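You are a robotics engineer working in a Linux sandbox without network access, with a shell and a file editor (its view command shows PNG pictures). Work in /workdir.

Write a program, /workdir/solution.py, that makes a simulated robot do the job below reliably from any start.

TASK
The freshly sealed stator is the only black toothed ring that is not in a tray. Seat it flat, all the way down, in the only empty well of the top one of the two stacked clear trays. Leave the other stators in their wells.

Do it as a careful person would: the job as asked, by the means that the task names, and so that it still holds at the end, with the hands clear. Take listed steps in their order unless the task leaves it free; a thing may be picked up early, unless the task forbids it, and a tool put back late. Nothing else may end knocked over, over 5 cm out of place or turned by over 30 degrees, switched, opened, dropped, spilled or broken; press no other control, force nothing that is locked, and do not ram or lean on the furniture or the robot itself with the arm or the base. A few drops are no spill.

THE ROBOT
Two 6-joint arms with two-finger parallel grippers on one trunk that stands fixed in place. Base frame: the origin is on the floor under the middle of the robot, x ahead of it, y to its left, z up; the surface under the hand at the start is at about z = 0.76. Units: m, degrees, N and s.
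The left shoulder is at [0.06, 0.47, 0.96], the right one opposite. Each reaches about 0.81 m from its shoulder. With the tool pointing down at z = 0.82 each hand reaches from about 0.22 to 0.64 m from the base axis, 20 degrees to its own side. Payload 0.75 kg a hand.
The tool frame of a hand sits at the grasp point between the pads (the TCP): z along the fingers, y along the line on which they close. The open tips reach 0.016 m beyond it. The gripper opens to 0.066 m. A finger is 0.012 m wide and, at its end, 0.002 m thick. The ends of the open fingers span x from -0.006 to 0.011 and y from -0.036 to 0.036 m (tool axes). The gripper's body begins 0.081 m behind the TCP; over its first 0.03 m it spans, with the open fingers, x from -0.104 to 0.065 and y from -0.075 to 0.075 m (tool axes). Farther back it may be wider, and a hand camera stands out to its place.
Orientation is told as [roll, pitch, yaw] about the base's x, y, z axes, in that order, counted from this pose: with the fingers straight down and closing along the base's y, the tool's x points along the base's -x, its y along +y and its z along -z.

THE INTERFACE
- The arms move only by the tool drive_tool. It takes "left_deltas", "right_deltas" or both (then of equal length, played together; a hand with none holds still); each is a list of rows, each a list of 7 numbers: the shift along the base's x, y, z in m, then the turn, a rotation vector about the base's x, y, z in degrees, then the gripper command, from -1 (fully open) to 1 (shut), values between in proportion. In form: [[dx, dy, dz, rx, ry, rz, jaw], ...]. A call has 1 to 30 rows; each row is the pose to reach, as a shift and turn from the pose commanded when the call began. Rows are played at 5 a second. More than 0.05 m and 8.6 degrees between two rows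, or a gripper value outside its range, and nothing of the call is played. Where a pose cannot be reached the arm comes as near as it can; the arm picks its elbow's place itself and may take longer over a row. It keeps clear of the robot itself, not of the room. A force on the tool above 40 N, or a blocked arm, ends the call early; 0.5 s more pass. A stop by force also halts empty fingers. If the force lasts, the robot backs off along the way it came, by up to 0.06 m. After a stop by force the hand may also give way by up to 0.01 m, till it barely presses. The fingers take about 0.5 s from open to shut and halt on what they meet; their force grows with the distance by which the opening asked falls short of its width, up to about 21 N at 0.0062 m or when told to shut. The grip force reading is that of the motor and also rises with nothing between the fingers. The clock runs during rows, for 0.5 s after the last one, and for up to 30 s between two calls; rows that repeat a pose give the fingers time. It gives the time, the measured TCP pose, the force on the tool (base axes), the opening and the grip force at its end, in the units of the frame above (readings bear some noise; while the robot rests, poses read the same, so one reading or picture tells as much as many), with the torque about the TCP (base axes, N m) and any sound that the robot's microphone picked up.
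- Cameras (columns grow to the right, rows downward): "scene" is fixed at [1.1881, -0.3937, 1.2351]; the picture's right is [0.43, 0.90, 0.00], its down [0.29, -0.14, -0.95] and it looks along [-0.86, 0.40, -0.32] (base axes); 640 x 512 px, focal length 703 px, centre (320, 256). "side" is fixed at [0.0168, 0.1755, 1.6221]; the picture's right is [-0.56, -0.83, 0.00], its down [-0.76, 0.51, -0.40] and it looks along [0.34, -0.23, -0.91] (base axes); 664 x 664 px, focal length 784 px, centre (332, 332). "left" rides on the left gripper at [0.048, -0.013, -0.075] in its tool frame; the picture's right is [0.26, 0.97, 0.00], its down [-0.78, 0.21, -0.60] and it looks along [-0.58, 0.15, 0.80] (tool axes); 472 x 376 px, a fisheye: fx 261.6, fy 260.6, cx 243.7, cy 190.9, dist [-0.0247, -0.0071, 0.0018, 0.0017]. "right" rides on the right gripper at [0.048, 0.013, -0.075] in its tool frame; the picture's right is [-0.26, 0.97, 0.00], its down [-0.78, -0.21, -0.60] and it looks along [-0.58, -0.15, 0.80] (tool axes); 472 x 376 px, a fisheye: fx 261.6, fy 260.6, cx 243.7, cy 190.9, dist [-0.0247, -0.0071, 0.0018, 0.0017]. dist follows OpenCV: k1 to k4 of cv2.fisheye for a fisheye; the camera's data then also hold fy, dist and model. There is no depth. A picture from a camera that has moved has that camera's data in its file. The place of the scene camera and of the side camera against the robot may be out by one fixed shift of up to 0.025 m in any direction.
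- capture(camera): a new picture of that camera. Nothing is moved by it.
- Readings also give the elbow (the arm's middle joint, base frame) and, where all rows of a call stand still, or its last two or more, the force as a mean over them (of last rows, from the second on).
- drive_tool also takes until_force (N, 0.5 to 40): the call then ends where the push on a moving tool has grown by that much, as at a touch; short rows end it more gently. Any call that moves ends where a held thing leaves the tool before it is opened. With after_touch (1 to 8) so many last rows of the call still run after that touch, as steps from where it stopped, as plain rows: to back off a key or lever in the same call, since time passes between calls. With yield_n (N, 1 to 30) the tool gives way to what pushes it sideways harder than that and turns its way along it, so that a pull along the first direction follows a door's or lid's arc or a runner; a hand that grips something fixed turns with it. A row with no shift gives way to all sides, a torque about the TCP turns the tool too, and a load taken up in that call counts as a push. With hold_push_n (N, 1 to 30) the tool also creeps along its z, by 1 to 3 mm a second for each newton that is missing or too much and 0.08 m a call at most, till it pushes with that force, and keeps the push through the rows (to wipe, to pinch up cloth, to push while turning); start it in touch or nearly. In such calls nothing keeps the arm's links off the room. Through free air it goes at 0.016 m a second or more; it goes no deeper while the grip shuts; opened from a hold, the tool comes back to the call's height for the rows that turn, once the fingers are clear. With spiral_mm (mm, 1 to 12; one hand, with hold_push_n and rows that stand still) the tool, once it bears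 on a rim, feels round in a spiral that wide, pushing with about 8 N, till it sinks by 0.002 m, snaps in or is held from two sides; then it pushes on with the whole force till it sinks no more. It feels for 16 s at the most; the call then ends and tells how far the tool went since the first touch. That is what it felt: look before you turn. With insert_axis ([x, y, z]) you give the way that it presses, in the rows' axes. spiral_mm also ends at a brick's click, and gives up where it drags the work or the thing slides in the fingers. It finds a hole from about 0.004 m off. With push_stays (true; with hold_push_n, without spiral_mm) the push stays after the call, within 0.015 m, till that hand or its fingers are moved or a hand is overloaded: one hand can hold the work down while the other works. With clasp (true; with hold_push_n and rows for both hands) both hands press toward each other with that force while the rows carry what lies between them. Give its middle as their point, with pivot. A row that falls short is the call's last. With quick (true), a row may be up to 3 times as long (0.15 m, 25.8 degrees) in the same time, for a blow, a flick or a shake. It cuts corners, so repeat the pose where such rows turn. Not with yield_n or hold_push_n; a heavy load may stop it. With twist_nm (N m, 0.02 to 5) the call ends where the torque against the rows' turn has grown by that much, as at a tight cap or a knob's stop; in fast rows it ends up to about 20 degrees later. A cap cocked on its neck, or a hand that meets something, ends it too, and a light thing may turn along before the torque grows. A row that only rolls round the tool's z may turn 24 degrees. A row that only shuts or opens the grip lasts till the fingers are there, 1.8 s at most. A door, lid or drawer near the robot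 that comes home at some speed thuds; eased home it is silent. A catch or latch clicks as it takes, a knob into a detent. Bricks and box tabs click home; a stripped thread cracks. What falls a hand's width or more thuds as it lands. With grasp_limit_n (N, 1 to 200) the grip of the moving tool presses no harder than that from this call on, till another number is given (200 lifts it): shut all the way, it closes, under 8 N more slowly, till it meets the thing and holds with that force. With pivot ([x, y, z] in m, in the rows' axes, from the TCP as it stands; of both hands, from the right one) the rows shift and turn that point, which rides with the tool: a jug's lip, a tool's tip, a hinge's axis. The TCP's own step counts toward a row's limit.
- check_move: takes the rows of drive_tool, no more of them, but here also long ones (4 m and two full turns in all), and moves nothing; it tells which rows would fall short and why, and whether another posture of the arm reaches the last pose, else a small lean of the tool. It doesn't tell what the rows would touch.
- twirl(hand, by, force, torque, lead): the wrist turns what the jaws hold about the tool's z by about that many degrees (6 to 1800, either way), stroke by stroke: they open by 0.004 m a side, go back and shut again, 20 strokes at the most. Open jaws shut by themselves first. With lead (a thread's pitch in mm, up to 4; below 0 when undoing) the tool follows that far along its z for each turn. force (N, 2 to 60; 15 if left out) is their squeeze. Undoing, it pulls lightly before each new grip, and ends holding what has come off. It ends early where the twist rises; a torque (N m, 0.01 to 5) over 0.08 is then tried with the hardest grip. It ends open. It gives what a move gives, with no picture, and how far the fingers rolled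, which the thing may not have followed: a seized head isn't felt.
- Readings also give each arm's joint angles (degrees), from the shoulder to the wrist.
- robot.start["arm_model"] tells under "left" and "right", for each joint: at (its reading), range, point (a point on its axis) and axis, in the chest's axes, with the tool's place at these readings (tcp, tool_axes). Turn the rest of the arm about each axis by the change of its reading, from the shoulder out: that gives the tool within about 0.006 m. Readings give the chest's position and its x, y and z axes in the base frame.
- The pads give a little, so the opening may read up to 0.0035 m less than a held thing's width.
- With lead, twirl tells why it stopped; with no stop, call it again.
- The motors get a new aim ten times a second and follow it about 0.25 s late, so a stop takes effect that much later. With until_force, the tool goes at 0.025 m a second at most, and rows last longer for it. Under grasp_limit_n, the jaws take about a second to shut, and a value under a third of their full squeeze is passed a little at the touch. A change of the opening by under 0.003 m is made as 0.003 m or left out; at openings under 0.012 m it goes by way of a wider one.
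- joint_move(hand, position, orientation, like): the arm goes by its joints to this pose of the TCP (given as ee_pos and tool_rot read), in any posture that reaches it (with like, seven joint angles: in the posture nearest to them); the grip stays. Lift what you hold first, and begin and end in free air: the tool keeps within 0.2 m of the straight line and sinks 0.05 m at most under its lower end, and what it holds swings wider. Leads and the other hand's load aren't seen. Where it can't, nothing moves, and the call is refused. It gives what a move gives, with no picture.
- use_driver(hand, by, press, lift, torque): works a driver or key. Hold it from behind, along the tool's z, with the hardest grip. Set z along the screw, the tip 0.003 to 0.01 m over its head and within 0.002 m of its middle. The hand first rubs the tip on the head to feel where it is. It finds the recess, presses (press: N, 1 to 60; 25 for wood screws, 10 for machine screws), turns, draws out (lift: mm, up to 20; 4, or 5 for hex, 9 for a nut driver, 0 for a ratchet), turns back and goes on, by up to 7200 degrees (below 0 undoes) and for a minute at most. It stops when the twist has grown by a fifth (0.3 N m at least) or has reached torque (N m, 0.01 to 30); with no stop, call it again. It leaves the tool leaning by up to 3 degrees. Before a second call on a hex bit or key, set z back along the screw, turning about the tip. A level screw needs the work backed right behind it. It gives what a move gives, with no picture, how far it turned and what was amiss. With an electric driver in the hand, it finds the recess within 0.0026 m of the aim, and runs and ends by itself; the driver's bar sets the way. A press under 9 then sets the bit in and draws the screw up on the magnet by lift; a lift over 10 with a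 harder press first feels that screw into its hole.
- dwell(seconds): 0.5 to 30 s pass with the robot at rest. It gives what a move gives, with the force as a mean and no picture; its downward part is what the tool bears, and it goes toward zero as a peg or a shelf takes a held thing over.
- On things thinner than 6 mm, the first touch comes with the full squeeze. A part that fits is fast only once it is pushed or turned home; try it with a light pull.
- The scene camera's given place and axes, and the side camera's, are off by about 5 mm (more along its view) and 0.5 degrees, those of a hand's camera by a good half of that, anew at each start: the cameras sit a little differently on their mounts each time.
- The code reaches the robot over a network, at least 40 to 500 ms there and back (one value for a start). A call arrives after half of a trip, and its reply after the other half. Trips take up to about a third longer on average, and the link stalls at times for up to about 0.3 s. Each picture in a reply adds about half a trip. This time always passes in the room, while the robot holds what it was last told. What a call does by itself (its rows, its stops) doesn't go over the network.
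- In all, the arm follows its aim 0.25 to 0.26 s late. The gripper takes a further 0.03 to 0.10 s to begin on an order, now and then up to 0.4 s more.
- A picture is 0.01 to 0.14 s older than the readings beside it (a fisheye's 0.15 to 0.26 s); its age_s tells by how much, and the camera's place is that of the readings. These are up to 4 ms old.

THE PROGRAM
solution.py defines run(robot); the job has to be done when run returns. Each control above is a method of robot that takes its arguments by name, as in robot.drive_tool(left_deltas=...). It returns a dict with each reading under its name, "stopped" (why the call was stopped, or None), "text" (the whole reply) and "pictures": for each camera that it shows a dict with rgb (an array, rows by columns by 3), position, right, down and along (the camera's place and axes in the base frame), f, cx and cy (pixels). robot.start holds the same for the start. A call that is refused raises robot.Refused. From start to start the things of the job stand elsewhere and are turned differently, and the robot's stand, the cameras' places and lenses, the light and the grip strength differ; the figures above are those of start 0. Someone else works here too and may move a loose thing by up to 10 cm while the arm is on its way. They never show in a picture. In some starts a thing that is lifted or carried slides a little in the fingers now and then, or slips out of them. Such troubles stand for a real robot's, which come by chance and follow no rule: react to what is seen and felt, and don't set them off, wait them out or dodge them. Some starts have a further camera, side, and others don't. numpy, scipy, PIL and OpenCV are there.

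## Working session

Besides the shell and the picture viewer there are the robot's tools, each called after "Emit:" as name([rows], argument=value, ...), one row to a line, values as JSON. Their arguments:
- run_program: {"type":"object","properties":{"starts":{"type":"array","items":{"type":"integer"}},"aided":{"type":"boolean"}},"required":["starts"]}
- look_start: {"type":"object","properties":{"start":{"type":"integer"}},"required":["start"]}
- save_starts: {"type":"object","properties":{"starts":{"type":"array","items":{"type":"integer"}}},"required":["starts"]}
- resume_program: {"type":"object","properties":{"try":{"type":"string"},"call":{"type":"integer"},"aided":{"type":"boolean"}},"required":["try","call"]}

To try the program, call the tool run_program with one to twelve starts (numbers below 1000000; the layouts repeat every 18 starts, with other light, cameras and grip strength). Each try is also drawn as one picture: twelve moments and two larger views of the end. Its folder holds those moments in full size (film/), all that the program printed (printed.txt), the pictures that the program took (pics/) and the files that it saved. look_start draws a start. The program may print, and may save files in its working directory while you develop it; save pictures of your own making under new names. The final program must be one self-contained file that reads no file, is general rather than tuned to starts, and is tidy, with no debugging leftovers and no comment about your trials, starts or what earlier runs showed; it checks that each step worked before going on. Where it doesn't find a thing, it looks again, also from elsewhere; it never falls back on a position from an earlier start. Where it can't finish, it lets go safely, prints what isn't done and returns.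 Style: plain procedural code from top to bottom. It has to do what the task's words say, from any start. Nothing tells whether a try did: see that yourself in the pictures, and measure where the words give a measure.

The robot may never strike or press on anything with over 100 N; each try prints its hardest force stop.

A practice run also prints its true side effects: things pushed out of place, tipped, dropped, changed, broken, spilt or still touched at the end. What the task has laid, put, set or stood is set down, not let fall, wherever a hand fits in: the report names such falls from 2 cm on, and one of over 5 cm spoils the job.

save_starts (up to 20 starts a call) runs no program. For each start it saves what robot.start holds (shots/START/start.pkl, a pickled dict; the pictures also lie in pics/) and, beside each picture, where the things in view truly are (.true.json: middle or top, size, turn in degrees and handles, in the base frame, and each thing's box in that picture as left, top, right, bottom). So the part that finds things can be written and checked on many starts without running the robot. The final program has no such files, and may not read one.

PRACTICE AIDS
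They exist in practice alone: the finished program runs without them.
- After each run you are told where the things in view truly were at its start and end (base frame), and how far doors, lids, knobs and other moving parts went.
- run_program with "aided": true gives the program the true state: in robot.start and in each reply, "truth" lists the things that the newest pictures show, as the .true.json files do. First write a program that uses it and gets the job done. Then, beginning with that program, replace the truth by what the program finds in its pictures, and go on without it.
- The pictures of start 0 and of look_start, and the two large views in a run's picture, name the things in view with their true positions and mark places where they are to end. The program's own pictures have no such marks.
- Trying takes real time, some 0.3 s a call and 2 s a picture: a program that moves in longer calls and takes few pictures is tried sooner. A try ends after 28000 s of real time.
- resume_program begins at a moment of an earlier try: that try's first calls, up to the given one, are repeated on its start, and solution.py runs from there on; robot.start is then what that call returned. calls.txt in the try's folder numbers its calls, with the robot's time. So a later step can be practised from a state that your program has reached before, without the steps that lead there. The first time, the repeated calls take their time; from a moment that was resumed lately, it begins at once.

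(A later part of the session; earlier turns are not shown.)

```bash
cd /workdir; cut -c1-230 runs/008_start4/trace.txt | head -230
```

```text
    #0 look right find_tray TRUTH [0.258, 0.2, 0.773] yaw -42.0 tilt 0
  read_tray -> tray([ 0.405  -0.0502  0.8008] steps [[-0.1082, -0.0081], [0.0111, -0.1183]] cells 12 n[-2.6  0.8]) 
  find_tray -> tray([ 0.397  -0.0479  0.7984] steps [[-0.1084, -0.008], [0.0111, -0.1183]] cells 12 n[0. 0.]) 
      t7 left to [0.27 0.3  1.  ] rot [0.0, -0.1, -0.1] err [ 0.4  0.  -1.4] [0.  0.1 0.1] F [10.5, -10.2, 3.6] reach 0.361 
      t8 right to [ 0.327  -0.0679  1.0184] rot [-1.3, -2.6, 0.1] err [-0.5  0.3  0.3] [ 0.5 -0.  -0.1] F [13.3, 18.5, 3.6] reach 0.548 
    #1 look right overlook TRUTH [0.258, 0.2, 0.773] yaw -42.0 tilt 0
  read_tray -> tray([ 0.396  -0.0473  0.7986] steps [[-0.0092, 0.1176], [-0.1089, -0.0072]] cells 12 n[0.6 1.3]) 
  overlook -> None 
    #2 look left find_sealed TRUTH [0.258, 0.2, 0.773] yaw -42.0 tilt 0
     track fit([0.2581 0.2052 0.7672] n[-2.4  0.5] yaw -44 s0.87 c1.00)
  find_sealed -> fit([0.2581 0.2052 0.7672] n[-2.4  0.5] yaw -44 s0.87 c1.00) 
  is_seated -> False off [-140.4  247.6  -32.7]
  plan_grip -> None 
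  plan_grip -> grip([-15.6  19.8  11.5] lean 0) 
  choose_hand -> [left, 0.548] 
      t19 right to [ 0.27 -0.3   1.  ] rot [-0.6, -2.8, -0.1] err [ -1.3   0.4 -14.3] [-1.5  0.8  0.1] F [7.9, 9.5, 4.0] reach 0.361 
  plan_grip -> grip([-15.6  19.8  11.5] lean 0) 
      t21 left to [0.2577 0.2309 0.8885] rot [0.0, -2.3, 1.3] err [ 3.3 -1.7  2.4] [-0.5 -0.1 -0.2] F [1.4, 0.3, 7.3] reach 0.330 
    #3 look left pick_up TRUTH [0.258, 0.2, 0.773] yaw -42.0 tilt 0
     track fit([0.2599 0.2042 0.7695] n[-1.6 -0.8] yaw -44 s0.86 c0.99)
  plan_grip -> grip([-15.6  19.8  11.5] lean 0) 
      t24 left to [0.2605 0.2284 0.8364] rot [0.6, -2.1, 1.5] err [-0.9 -0.9 -0. ] [ 0.1  0.5 -0.1] F [-1.1, 0.5, 4.6] reach 0.322 
    #4 look left pick_up TRUTH [0.258, 0.2, 0.773] yaw -42.0 tilt 0
     track fit([0.2592 0.2051 0.7687] n[-0.7 -1.1] yaw -44 s0.86 c0.90)
      t26 left to [0.2612 0.2294 0.8087] rot [1.2, -0.6, 1.2] err [-0.6  0.7 -0. ] [-0.1 -0.2 -0. ] F [0.6, -2.7, 6.8] reach 0.319 
    #5 look left pick_up TRUTH [0.258, 0.2, 0.773] yaw -42.0 tilt 0
     track fit([0.2589 0.2038 0.7691] n[-0.2 -1.8] yaw -44 s0.86 c0.83)
      t28 left to [0.2612 0.2285 0.7814] rot [2.2, 0.3, 1.4] err [ 2.5 -1.9  0.6] [-0.4 -0.6  0.1] F [-4.3, 6.2, 4.9] reach 0.319 
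    #6 look left pick_up TRUTH [0.258, 0.2, 0.773] yaw -42.0 tilt 0
     track fit([0.2584 0.2034 0.7705] n[ 0.7 -2.4] yaw -43 s0.84 c0.73)
    #7 look left held_stator TRUTH [0.256, 0.201, 0.773] yaw -46.0 tilt 0
     track fit([0.2565 0.2048 0.7706] n[ 1.5 -2.8] yaw -47 s0.81 c0.68)
  held_stator -> view held([  3.2 -25.6   9.3] n[-1.2 -0.7]) at [0.2565 0.2048 0.7706] gap 0.0271
  pick_up -> held([  3.2 -25.6   9.3] n[-1.2 -0.7]) 
  spot_beside -> [0.2782 0.095  0.773 ] 
      t31 left to [0.2588 0.2306 0.822 ] rot [-0.6, -1.2, 1.5] err [-1.1  0.9  0.2] [-0.1 -0.   0. ] F [8.9, -10.6, -11.2] reach 0.313 
    #8 look left held_stator TRUTH [0.257, 0.201, 0.815] yaw -46.0 tilt 3
     track fit([0.258  0.2041 0.8128] n[-1.1  2.3] yaw -47 s0.76 c0.68)
  held_stator -> view held([  2.8 -25.4   9.2] n[-0.1  1.7]) at [0.258  0.2041 0.8128] gap 0.0271
      t34 left to [0.2988 0.1096 0.8229] rot [0.9, 0.4, -48.9] err [-1.8  0.7  5.8] [ 0.2 -1.   0.4] F [-6.5, 12.4, 1.2] reach 0.437 
      t35 left to [0.2988 0.1096 0.8229] rot [1.7, 0.6, -48.1] err [ 2.  -2.1  2.9] [-0.5 -0.5 -0.4] F [9.7, -13.2, -10.1] reach 0.437 
    #9 look left held_stator TRUTH [0.274, 0.093, 0.813] yaw -95.0 tilt 0
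     track fit([0.2758 0.0967 0.8105] n[-0.1  1.5] yaw -97 s0.76 c0.68)
  held_stator -> view held([  2.8 -25.9   8.8] n[1.7 2.6]) at [0.2758 0.0967 0.8105] gap 0.0271
      t37 left to [0.2993 0.1096 0.7948] rot [2.5, 0.5, -48.7] err [-0.3  1.5 -2.6] [1.  0.8 0.2] F [-5.7, 9.8, 2.1] reach 0.441 
      t38 left to [0.2993 0.1096 0.7778] rot [2.4, 1.6, -48.3] err [-0.2  0.3 -3.2] [ 0.2 -0.1 -0.2] F [-7.9, 10.8, 7.9] reach 0.440 
  lower -> -0.0018361554946251203 
      t42 left to [0.2994 0.1093 0.8258] rot [2.4, 2.3, -48.3] err [-0.7  0.1  2. ] [-0.5 -0.5 -0. ] F [0.0, -0.3, -8.9] reach 0.445 
      t44 left to [0.3001 0.1092 0.885 ] rot [2.4, 2.2, -48.4] err [-1.6  2.   0.2] [0.1 0.1 0.1] F [-0.2, -0.9, -9.0] reach 0.460 
      t47 left to [0.32 0.14 1.04] rot [1.8, -1.3, 0.1] err [-4.6  6.5 -1.9] [-1.8  1.3 -0.1] F [0.4, -0.8, -8.3] reach 0.505 
      t51 left to [0.27 0.3  1.  ] rot [-0.5, 0.2, 0.0] err [ 3.5 -1.4 -7.2] [ 0.5 -0.2 -0. ] F [9.2, -9.4, 3.5] reach 0.361 
      t54 right to [ 0.3284 -0.0624  1.0198] rot [-3.8, -1.5, 0.4] err [ 0.  -1.5 13.2] [ 1.7 -0.5 -0.4] F [-11.0, -18.7, -7.2] reach 0.553 
    #10 look right overlook TRUTH [0.277, 0.09, 0.773] yaw -95.0 tilt 0
  read_tray -> tray([ 0.3977 -0.0407  0.7998] steps [[0.1082, 0.0075], [-0.0103, 0.1187]] cells 12 n[-0.2 -1.2]) 
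     track fit([0.265  0.0917 0.7634] n[-0.5 -2.3] yaw -91 s0.89 c0.53)
  overlook -> fit([0.265  0.0917 0.7634] n[-0.5 -2.3] yaw -91 s0.89 c0.53) 
  find_sealed -> fit([0.265  0.0917 0.7634] n[-0.5 -2.3] yaw -91 s0.89 c0.53) 
  is_seated -> False off [-131.9  136.6  -35.8]
  plan_grip -> grip([ -0.4 -25.   12. ] lean 15) 
  choose_hand -> [right, 0.548] 
  plan_grip -> grip([ -0.4 -25.   12. ] lean 15) 
      t63 right to [0.239  0.0743 0.8824] rot [0.0, -19.3, 88.8] err [2.5 0.3 1. ] [-2.9 -2.7  0.2] F [-6.5, -17.6, -0.7] reach 0.528 
      t64 right to [0.239  0.0743 0.8824] rot [-2.7, -15.9, 89.5] err [-1.1  1.9  1.4] [ 0.5 -0.2  0.2] F [-5.9, -19.6, -0.6] reach 0.528 
    #11 look right pick_up TRUTH [0.277, 0.09, 0.773] yaw -95.0 tilt 0
     track fit([0.2738 0.0984 0.7695] n[-2.3 -2.8] yaw 90 s0.85 c1.00)
  plan_grip -> grip([ 0.4 25.  12. ] lean 15) 
      t67 right to [0.2461 0.0957 0.8353] rot [-4.6, -17.0, 91.3] err [-0.4 -0.2  0.4] [-0.1 -0.2 -0.3] F [-6.2, -18.8, 2.4] reach 0.539 
    #12 look right pick_up TRUTH [0.33, 0.081, 0.773] yaw -92.0 tilt 0
     track None
  pick_up -> None 
      t69 right to [0.2465 0.0959 0.885 ] rot [-4.5, -16.5, 91.3] err [ 1.  -1.8  3.1] [ 0.5 -0.1 -0. ] F [0.0, 0.5, -7.5] reach 0.548 
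      t73 right to [ 0.32 -0.14  1.04] rot [-5.2, -1.1, 0.7] err [ -2.5  -7.  -14.4] [ 4.3 -1.1 -0.8] F [4.1, 7.1, -3.1] reach 0.505 
      t74 right to [ 0.32 -0.14  1.04] rot [-1.0, -2.1, -0.4] err [-0.4  0.4  0.6] [ 0.1 -0.2  0.4] F [10.4, 15.4, 6.3] reach 0.505 
      t77 right to [ 0.3269 -0.0649  1.0192] rot [-1.4, -2.1, 0.0] err [ 0.4 -0.2  3.2] [ 0.5 -0.2  0. ] F [-9.6, -18.2, -7.2] reach 0.550 
    #13 look right overlook TRUTH [0.33, 0.081, 0.773] yaw -92.0 tilt 0
  read_tray -> tray([ 0.3977 -0.0453  0.7998] steps [[-0.1085, -0.0074], [0.0096, -0.1184]] cells 12 n[-0.   0.4]) 
     track fit([0.3183 0.0856 0.7692] n[-0.9 -1.8] yaw -87 s0.91 c1.00)
  overlook -> fit([0.3183 0.0856 0.7692] n[-0.9 -1.8] yaw -87 s0.91 c1.00) 
  find_sealed -> fit([0.3183 0.0856 0.7692] n[-0.9 -1.8] yaw -87 s0.91 c1.00) 
  is_seated -> False off [-79.3 129.4 -30.6]
  plan_grip -> grip([  0.4 -25.   12. ] lean 20) 
  choose_hand -> [right, 0.548] 
  plan_grip -> grip([  0.4 -25.   12. ] lean 20) 
      t87 right to [0.2933 0.0614 0.8865] rot [-0.8, -24.1, 93.3] err [0.4 2.9 1.8] [-3.7 -2.7 -0.1] F [-9.2, -14.5, 0.0] reach 0.526 
      t88 right to [0.2933 0.0614 0.8865] rot [-3.4, -20.1, 94.0] err [0.5 0.4 0.8] [ 0.2 -0.   0.1] F [-7.8, -18.4, -0.4] reach 0.526 
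    #14 look right pick_up TRUTH [0.33, 0.081, 0.773] yaw -92.0 tilt 0
     track fit([0.3257 0.0885 0.7693] n[-2.1 -2.5] yaw 93 s0.88 c1.00)
  plan_grip -> grip([-0.4 25.  12. ] lean 20) 
      t92 right to [0.2983 0.0838 0.8352] rot [-5.1, -21.1, 95.0] err [ 0.1  1.3 -1.1] [-0.3  0.3  0.1] F [-9.1, -17.6, 2.6] reach 0.536 
    #15 look right pick_up TRUTH [0.33, 0.081, 0.773] yaw -92.0 tilt 0
     track fit([0.3254 0.0883 0.7694] n[-1.9 -2.3] yaw 93 s0.85 c0.96)
      t93 right to [0.2992 0.0848 0.8084] rot [-4.3, -20.8, 95.1] err [-0.2  0.4  1.1] [-0.2 -0.2 -0.2] F [-8.3, -16.9, 3.8] reach 0.536 
    #16 look right pick_up TRUTH [0.33, 0.081, 0.773] yaw -92.0 tilt 0
     track fit([0.3243 0.0879 0.7696] n[-2.2 -2.6] yaw 93 s0.82 c0.87)
      t95 right to [0.299  0.0854 0.7805] rot [-4.9, -20.7, 95.4] err [1.2 0.5 0.9] [ 0.3 -0.  -0.2] F [2.7, 4.2, 4.9] reach 0.534 
    #17 look right pick_up TRUTH [0.33, 0.081, 0.773] yaw -92.0 tilt 0
     track fit([0.3231 0.0878 0.77  ] n[-2.8 -2.8] yaw 94 s0.75 c0.75)
    #18 look right held_stator TRUTH [0.328, 0.078, 0.773] yaw -94.0 tilt 0
     track fit([0.3221 0.0851 0.7698] n[-2.2 -2.5] yaw 91 s0.73 c0.70)
  held_stator -> view held([  5.5 -23.7   9.3] n[-19.9  -0.2]) at [0.3221 0.0851 0.7698] gap 0.0291
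  pick_up -> held([  5.5 -23.7   9.3] n[-19.9  -0.2]) 
      t99 right to [0.2983 0.0855 0.8704] rot [-2.6, -18.6, 94.2] err [-2.2 -0.1 17.4] [-0.2  0.1  0.4] F [0.1, -0.8, -0.5] reach 0.553 STOP stopped in row 6 (right hand): the held thing left the tool; the commanded pose is now th
  held_stator -> None held([  5.5 -23.7   9.3] n[-19.9  -0.2]) at [0.3243 0.0851 0.8425] gap 0.0
  put_in_well -> True 
      t102 right to [0.3005 0.0856 0.898 ] rot [-2.4, -18.0, 94.0] err [-0.6 -0.5  5.8] [ 0.6 -0.2  0.2] F [0.0, 0.0, -7.9] reach 0.559 
      t107 right to [ 0.32 -0.14  1.04] rot [-5.3, 0.3, 1.4] err [ -1.8  -7.4 -14.6] [ 4.  -2.5 -1.5] F [-2.0, -0.8, -7.2] reach 0.505 
      t108 right to [ 0.32 -0.14  1.04] rot [-1.7, -2.6, -0.3] err [-1.1  0.7  1.1] [0.4 0.3 0.3] F [11.5, 15.9, 4.9] reach 0.505 
      t111 right to [ 0.3276 -0.0638  1.0198] rot [-1.7, -2.4, 0.2] err [ 1.9 -0.7  3. ] [ 0.4  0.1 -0.2] F [-11.1, -18.7, -6.9] reach 0.551 
    #19 look right overlook TRUTH [0.332, 0.086, 0.773] yaw -82.0 tilt 0
  read_tray -> tray([ 0.3979 -0.0438  0.7998] steps [[-0.1086, -0.0074], [0.0093, -0.1178]] cells 12 n[0.1 0.4]) 
     track fit([0.3208 0.0935 0.7702] n[-1.2 -2.2] yaw -78 s0.91 c1.00)
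  overlook -> fit([0.3208 0.0935 0.7702] n[-1.2 -2.2] yaw -78 s0.91 c1.00) 
  find_sealed -> fit([0.3208 0.0935 0.7702] n[-1.2 -2.2] yaw -78 s0.91 c1.00) 
  is_seated -> False off [-77.4 135.8 -29.8]
  plan_grip -> None 
  plan_grip -> grip([-25.    3.   11.5] lean 0) 
  choose_hand -> [left, 0.548] 
      t119 right to [ 0.27 -0.3   1.  ] rot [-0.7, -2.7, 0.3] err [ 2.1  2.5 -5.9] [-1.   0.5 -0.3] F [8.9, 8.4, 3.4] reach 0.361 
  plan_grip -> grip([-25.    3.   11.5] lean 0) 
      t122 left to [0.3168 0.1158 0.8925] rot [3.9, -1.4, 12.0] err [ 1.5 -1.4 12.8] [-1.9 -0.6  0.3] F [-8.2, 12.8, 0.3] reach 0.461 
      t123 left to [0.3168 0.1158 0.8925] rot [2.0, -1.5, 12.6] err [ 0.2 -0.7  2.7] [-0.1 -0.2 -0.2] F [9.9, -15.7, -1.0] reach 0.461 
    #20 look left pick_up TRUTH [0.332, 0.086, 0.773] yaw -82.0 tilt 0
     track fit([0.3346 0.0908 0.7697] n[-2.5 -1.2] yaw -83 s0.88 c0.97)
  plan_grip -> grip([-25.    3.   11.5] lean 0) 
      t126 left to [0.3317 0.1145 0.8366] rot [0.7, -2.6, 6.6] err [ 0.3 -1.7 -0.9] [ 0.2 -0.   0.1] F [0.7, -1.7, 5.9] reach 0.452 
    #21 look left pick_up TRUTH [0.332, 0.086, 0.773] yaw -82.0 tilt 0
     track fit([0.3337 0.0903 0.7696] n[-2.  -0.6] yaw -83 s0.87 c0.89)
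      t128 left to [0.3323 0.1151 0.8093] rot [0.7, -1.9, 6.9] err [ 2.2 -0.5  2. ] [-0.3 -0.2 -0.2] F [0.7, -1.2, 5.3] reach 0.448 
      t129 left to [0.3323 0.1151 0.8093] rot [-0.4, -2.3, 6.8] err [-2.5  5.4 -3. ] [ 0.8  0.3 -0. ] F [-1.9, 0.9, -7.7] reach 0.448 
      t130 left to [0.3323 0.1151 0.8093] rot [1.0, -2.2, 6.7] err [ 0.8 -3.1  2.1] [-0.6  0.   0. ] F [5.8, -9.4, -7.2] reach 0.448 
    #22 look left pick_up TRUTH [0.332, 0.086, 0.773] yaw -82.0 tilt 0
     track fit([0.3333 0.0901 0.7699] n[-2.2  0.2] yaw -83 s0.87 c0.80)
      t132 left to [0.3328 0.1153 0.7813] rot [-0.2, -2.0, 6.8] err [ 0.9 -1.5 -1.3] [-0.2 -0.2  0.2] F [0.3, -2.2, 5.4] reach 0.443 
    #23 look left pick_up TRUTH [0.332, 0.086, 0.773] yaw -82.0 tilt 0
     track fit([0.3331 0.0894 0.7692] n[-2.1 -0.4] yaw -83 s0.83 c0.74)
    #24 look left held_stator TRUTH [0.332, 0.088, 0.773] yaw -82.0 tilt 0
     track fit([0.3329 0.0908 0.7705] n[-2.5  0.2] yaw -83 s0.81 c0.69)
  held_stator -> view held([  2.4 -26.2  11.4] n[0.6 0. ]) at [0.3329 0.0908 0.7705] gap 0.0274
  pick_up -> held([  2.4 -26.2  11.4] n[0.6 0. ]) 
  spot_beside -> [0.2783 0.0949 0.773 ] 
      t135 left to [0.3322 0.1171 0.8244] rot [0.3, 0.8, 7.2] err [0.2 0.3 3.4] [-0.2 -0.3 -0.3] F [2.0, -3.3, -12.4] reach 0.451 
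    #25 look left held_stator TRUTH [0.332, 0.088, 0.812] yaw -82.0 tilt 3
     track fit([0.3324 0.0911 0.8101] n[-0.4  1. ] yaw -84 s0.76 c0.69)
  held_stator -> view held([  2.6 -25.6  10.8] n[1.1 1.4]) at [0.3324 0.0911 0.8101] gap 0.0274
      t138 left to [0.3003 0.1078 0.8243] rot [-0.8, 2.6, -53.4] err [ 0.5 -2.3  0.6] [ 0.1 -2.7  0.2] F [10.3, -14.6, -8.8] reach 0.443 
      t139 left to [0.3003 0.1078 0.8243] rot [1.2, 1.0, -52.9] err [-0.7  0.   0.2] [ 0.2 -0.1 -0.2] F [9.9, -13.1, -7.9] reach 0.443 
    #26 look left held_stator TRUTH [0.278, 0.091, 0.814] yaw -142.0 tilt 3
     track fit([0.2789 0.0949 0.8125] n[-0.1  0.3] yaw -144 s0.73 c0.69)
  held_stator -> view held([  2.8 -25.6  11.1] n[1.3 1.3]) at [0.2789 0.0949 0.8125] gap 0.0274
      t141 left to [0.3004 0.1076 0.7966] rot [1.4, 1.1, -53.3] err [ 0.1 -1.2 -3.4] [0.1 0.2 0.2] F [0.4, -0.6, 3.3] reach 0.441 
      t142 left to [0.3004 0.1076 0.7796] rot [1.1, 0.8, -52.9] err [-0.6  3.8 -2.8] [ 0.5  0.2 -0.2] F [-6.2, 9.4, 5.9] reach 0.440 
      t143 left to [0.3004 0.1076 0.7736] rot [1.1, 0.1, -53.3] err [-1.6  4.6 -8.1] [1.1 0.6 0.2] F [1.9, -9.4, 16.4] reach 0.440 
  lower -> -0.002880345791387285 
      t147 left to [0.3004 0.1074 0.8203] rot [1.2, 1.5, -53.3] err [-0.3 -0.9  2.1] [-0.4 -0.3  0.1] F [1.1, -2.9, -9.6] reach 0.443 
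      t148 left to [0.3007 0.1083 0.885 ] rot [1.2, 1.6, -53.3] err [-1.6  1.7  1.3] [-0.1 -0.1 -0. ] F [0.0, -1.1, -9.2] reach 0.457 
      t151 left to [0.32 0.14 1.04] rot [1.9, -1.3, 0.3] err [-3.4  7.  -2.8] [-1.9  1.3 -0.3] F [-0.4, -0.3, -7.2] reach 0.505 
      t156 left to [0.27 0.3  1.  ] rot [-0.6, -0.1, -0.1] err [ 2.5 -3.1 -7. ] [0.6 0.1 0.1] F [7.9, -9.4, 3.1] reach 0.361 
      t158 right to [ 0.3282 -0.0623  1.02  ] rot [-3.6, -2.2, 0.0] err [-0.4 -3.2 15.6] [ 1.9 -0.   0. ] F [-10.0, -19.1, -6.1] reach 0.553 
      t159 right to [ 0.3282 -0.0623  1.02  ] rot [-1.7, -1.5, -0.1] err [-0.2  0.9  1. ] [ 0.  -0.7  0.1] F [8.4, 13.7, 0.1] reach 0.553 
    #27 look right overlook TRUTH [0.278, 0.09, 0.773] yaw -143.0 tilt 0
  read_tray -> tray([ 0.3984 -0.0427  0.7996] steps [[-0.109, -0.0074], [0.0094, -0.1189]] cells 12 n[ 0.1 -0.4]) 
     track fit([0.2668 0.0918 0.767 ] n[-0.7 -2.7] yaw -139 s0.90 c0.55)
  overlook -> fit([0.2668 0.0918 0.767 ] n[-0.7 -2.7] yaw -139 s0.90 c0.55) 
  find_sealed -> fit([0.2668 0.0918 0.767 ] n[-0.7 -2.7] yaw -139 s0.90 c0.55) 
  is_seated -> False off [-132.1  136.2  -32.7]
  plan_grip -> grip([ 17.4 -18.   12. ] lean 15) 
  choose_hand -> [right, 0.548] 
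  plan_grip -> grip([ 17.4 -18.   12. ] lean 15) 
      t168 right to [0.2401 0.0751 0.8858] rot [0.3, -19.5, 86.6] err [3.8 2.9 1.5] [-3.1 -2.8 -0.3] F [-5.4, -18.5, 0.9] reach 0.528 
      t169 right to [0.2401 0.0751 0.8858] rot [-2.9, -16.3, 87.6] err [-0.6  0.9 -0.1] [ 0.2  0.1 -0.4] F [-5.4, -19.7, -1.2] reach 0.528 
    #28 look right pick_up TRUTH [0.278, 0.09, 0.773] yaw -143.0 tilt 0
     track fit([0.2749 0.099  0.7702] n[-2.7 -2. ] yaw -138 s0.88 c1.00)
  plan_grip -> grip([ 17.4 -18.   12. ] lean 15) 
      t173 right to [0.2468 0.0982 0.8359] rot [-4.7, -16.2, 88.6] err [0.2 0.3 0.8] [-0.3 -0.3  0.1] F [-6.2, -20.1, 2.3] reach 0.543 
    #29 look right pick_up TRUTH [0.278, 0.09, 0.773] yaw -143.0 tilt 0
     track fit([0.2748 0.0987 0.7703] n[-2.6 -1.6] yaw -138 s0.84 c0.95)
      t174 right to [0.2481 0.0992 0.8091] rot [-4.8, -15.4, 88.7] err [ 0.1  0.6 -0.5] [ 0.1 -0.1 -0. ] F [-5.6, -19.8, 4.3] reach 0.544 
    #30 look right pick_up TRUTH [0.278, 0.09, 0.773] yaw -143.0 tilt 0
     track fit([0.2735 0.0983 0.7702] n[-2.3 -1.2] yaw -138 s0.83 c0.87)
      t176 right to [0.2481 0.0997 0.7812] rot [-4.7, -15.2, 88.6] err [ 0.1 -0.3  0.4] [-0.1  0.2 -0.1] F [-5.9, -19.8, 3.5] reach 0.544 
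    #31 look right pick_up TRUTH [0.278, 0.09, 0.773] yaw -143.0 tilt 0
     track fit([0.2721 0.0974 0.7701] n[-2.  -1.4] yaw -137 s0.77 c0.76)
    #32 look right held_stator TRUTH [0.278, 0.091, 0.773] yaw -143.0 tilt 0
     track fit([0.2727 0.0981 0.7702] n[-2.2 -1.5] yaw -137 s0.77 c0.70)
  held_stator -> view held([  5.3 -24.   10.9] n[-14.8  -0.3]) at [0.2727 0.0981 0.7702] gap 0.0281
  pick_up -> held([  5.3 -24.   10.9] n[-14.8  -0.3]) 
      t180 right to [0.2488 0.1017 0.8714] rot [-2.3, -12.4, 87.8] err [-0.7  2.7 10.5] [ 1.2 -0.2 -0.2] F [1.6, 6.9, -9.7] reach 0.563 
      t181 right to [0.2488 0.1017 0.8714] rot [-2.2, -13.6, 87.3] err [ 0.4 -1.7  0.5] [-0.  -0.3  0.3] F [1.3, 1.8, -9.4] reach 0.563 
    #33 look right held_stator TRUTH [0.277, 0.094, 0.862] yaw -143.0 tilt 3
     track fit([0.273  0.1004 0.8593] n[-0.3 -0.6] yaw -137 s0.72 c0.69)
  held_stator -> view held([  4.5 -24.8  10.8] n[-14.1   0.3]) at [0.273  0.1004 0.8593] gap 0.0279
      t185 right to [ 0.3892 -0.0215  0.8713] rot [-4.8, -13.1, 28.3] err [ 2.8  2.4 -4.8] [ 3.5 -0.7 -0.2] F [3.9, 6.3, -6.2] reach 0.524 
      t186 right to [ 0.3892 -0.0215  0.8713] rot [-2.2, -15.3, 27.2] err [ 0.6 -0.3 -0.8] [0.3 0.  0.4] F [9.4, 16.2, -6.0] reach 0.524 
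    #34 look right held_stator TRUTH [0.398, -0.051, 0.861] yaw 157.0 tilt 2
     track fit([ 0.3979 -0.0441  0.8602] n[ 1.3 -0.6] yaw 163 s0.66 c0.69)
  held_stator -> view held([  4.8 -24.6  11.1] n[-14.9  -1.1]) at [ 0.3979 -0.0441  0.8602] gap 0.0279
  follow_tray -> 2 tray([ 0.4021 -0.0459  0.8015] steps [[-0.109, -0.0077], [0.0097, -0.1189]] cells 12 n[-0.1  0.1])
      t188 right to [ 0.3923 -0.023   0.8579] rot [-2.9, -16.9, 28.0] err [ 0.3 -0.3 -5.2] [-0.9  0.3 -0.2] F [3.0, 2.9, 3.5] reach 0.522 
      t188 right to [ 0.3923 -0.023   0.8579] rot [-3.6, -16.1, 28.0] err [-0.1 -0.5  0.5] [ 0.1 -0.1 -0. ] F [-11.2, -17.6, -2.5] reach 0.522 
    #35 look right held_stator TRUTH [0.402, -0.053, 0.847] yaw 157.0 tilt 1
     track fit([ 0.402  -0.0453  0.8463] n[0.3 0.5] yaw 163 s0.65 c0.69)
  held_stator -> view held([  4.8 -24.4  10.8] n[-15.3  -1.1]) at [ 0.402  -0.0453  0.8463] gap 0.0279
  follow_tray -> 1 tray([ 0.405  -0.0481  0.7997] steps [[-0.109, -0.0079], [0.01, -0.1188]] cells 12 n[-0.2  0.1])
      t191 right to [ 0.3954 -0.0254  0.8228] rot [-3.6, -16.8, 27.9] err [0.4 2.2 0.9] [0.1 0.2 0.1] F [1.5, 2.6, 2.9] reach 0.515 
      t192 right to [ 0.3954 -0.0254  0.8058] rot [-3.1, -16.9, 27.3] err [-0.9 -1.4 -8.2] [-0.4  0.1  0.6] F [-11.3, -16.7, 9.9] reach 0.514 
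  lower -> 0.003167828482826711 
    #36 look right held_stator TRUTH [0.406, -0.055, 0.804] yaw 156.0 tilt 1
     track fit([ 0.4059 -0.047   0.8024] n[ 0.  -0.3] yaw 162 s0.69 c0.69)
  held_stator -> view held([  4.8 -24.7  11.1] n[-15.5  -1.1]) at [ 0.4059 -0.047   0.8024] gap 0.0278
  put_in_well -> True 
      t196 right to [ 0.4014 -0.0242  0.8589] rot [-3.2, -16.6, 28.1] err [ 3.9 -1.6  6.2] [ 0.4 -1.  -0.1] F [1.2, 2.8, -8.8] reach 0.521 
      t197 right to [ 0.3975 -0.0226  0.885 ] rot [-3.2, -16.6, 28.1] err [-0.6 -1.   1.4] [0. 0. 0.] F [-0.1, 0.2, -7.4] reach 0.528 
      t200 right to [ 0.32 -0.14  1.04] rot [-3.2, -2.3, 0.0] err [ -4.3  -6.3 -10.3] [1.9 0.2 0. ] F [-0.9, -0.1, -7.4] reach 0.505 
      t203 right to [ 0.335  -0.0681  1.0197] rot [-1.2, -2.6, 0.0] err [ 1.1 -0.4  4. ] [-0.1  0.5  0. ] F [-10.7, -17.1, -7.4] reach 0.552 
    #37 look right overlook TRUTH [0.406, -0.055, 0.802] yaw 154.0 tilt 0
  read_tray -> None 
  follow_tray -> 7 tray([ 0.3996 -0.0429  0.8005] steps [[-0.109, -0.0072], [0.0092, -0.1189]] cells 12 n[ 0.1 -0.5])
     track fit([ 0.407  -0.0463  0.7966] n[-3.4  0.3] yaw 159 s0.78 c1.00)
  overlook -> fit([ 0.407  -0.0463  0.7966] n[-3.4  0.3] yaw 159 s0.78 c1.00) 
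  find_sealed -> fit([ 0.407  -0.0463  0.7966] n[-3.4  0.3] yaw 159 s0.78 c1.00) 
  is_seated -> True off [ 7.  -1.5 -3.8]
Done: the sealed stator lies flat in the well, level with its neighbours.
```

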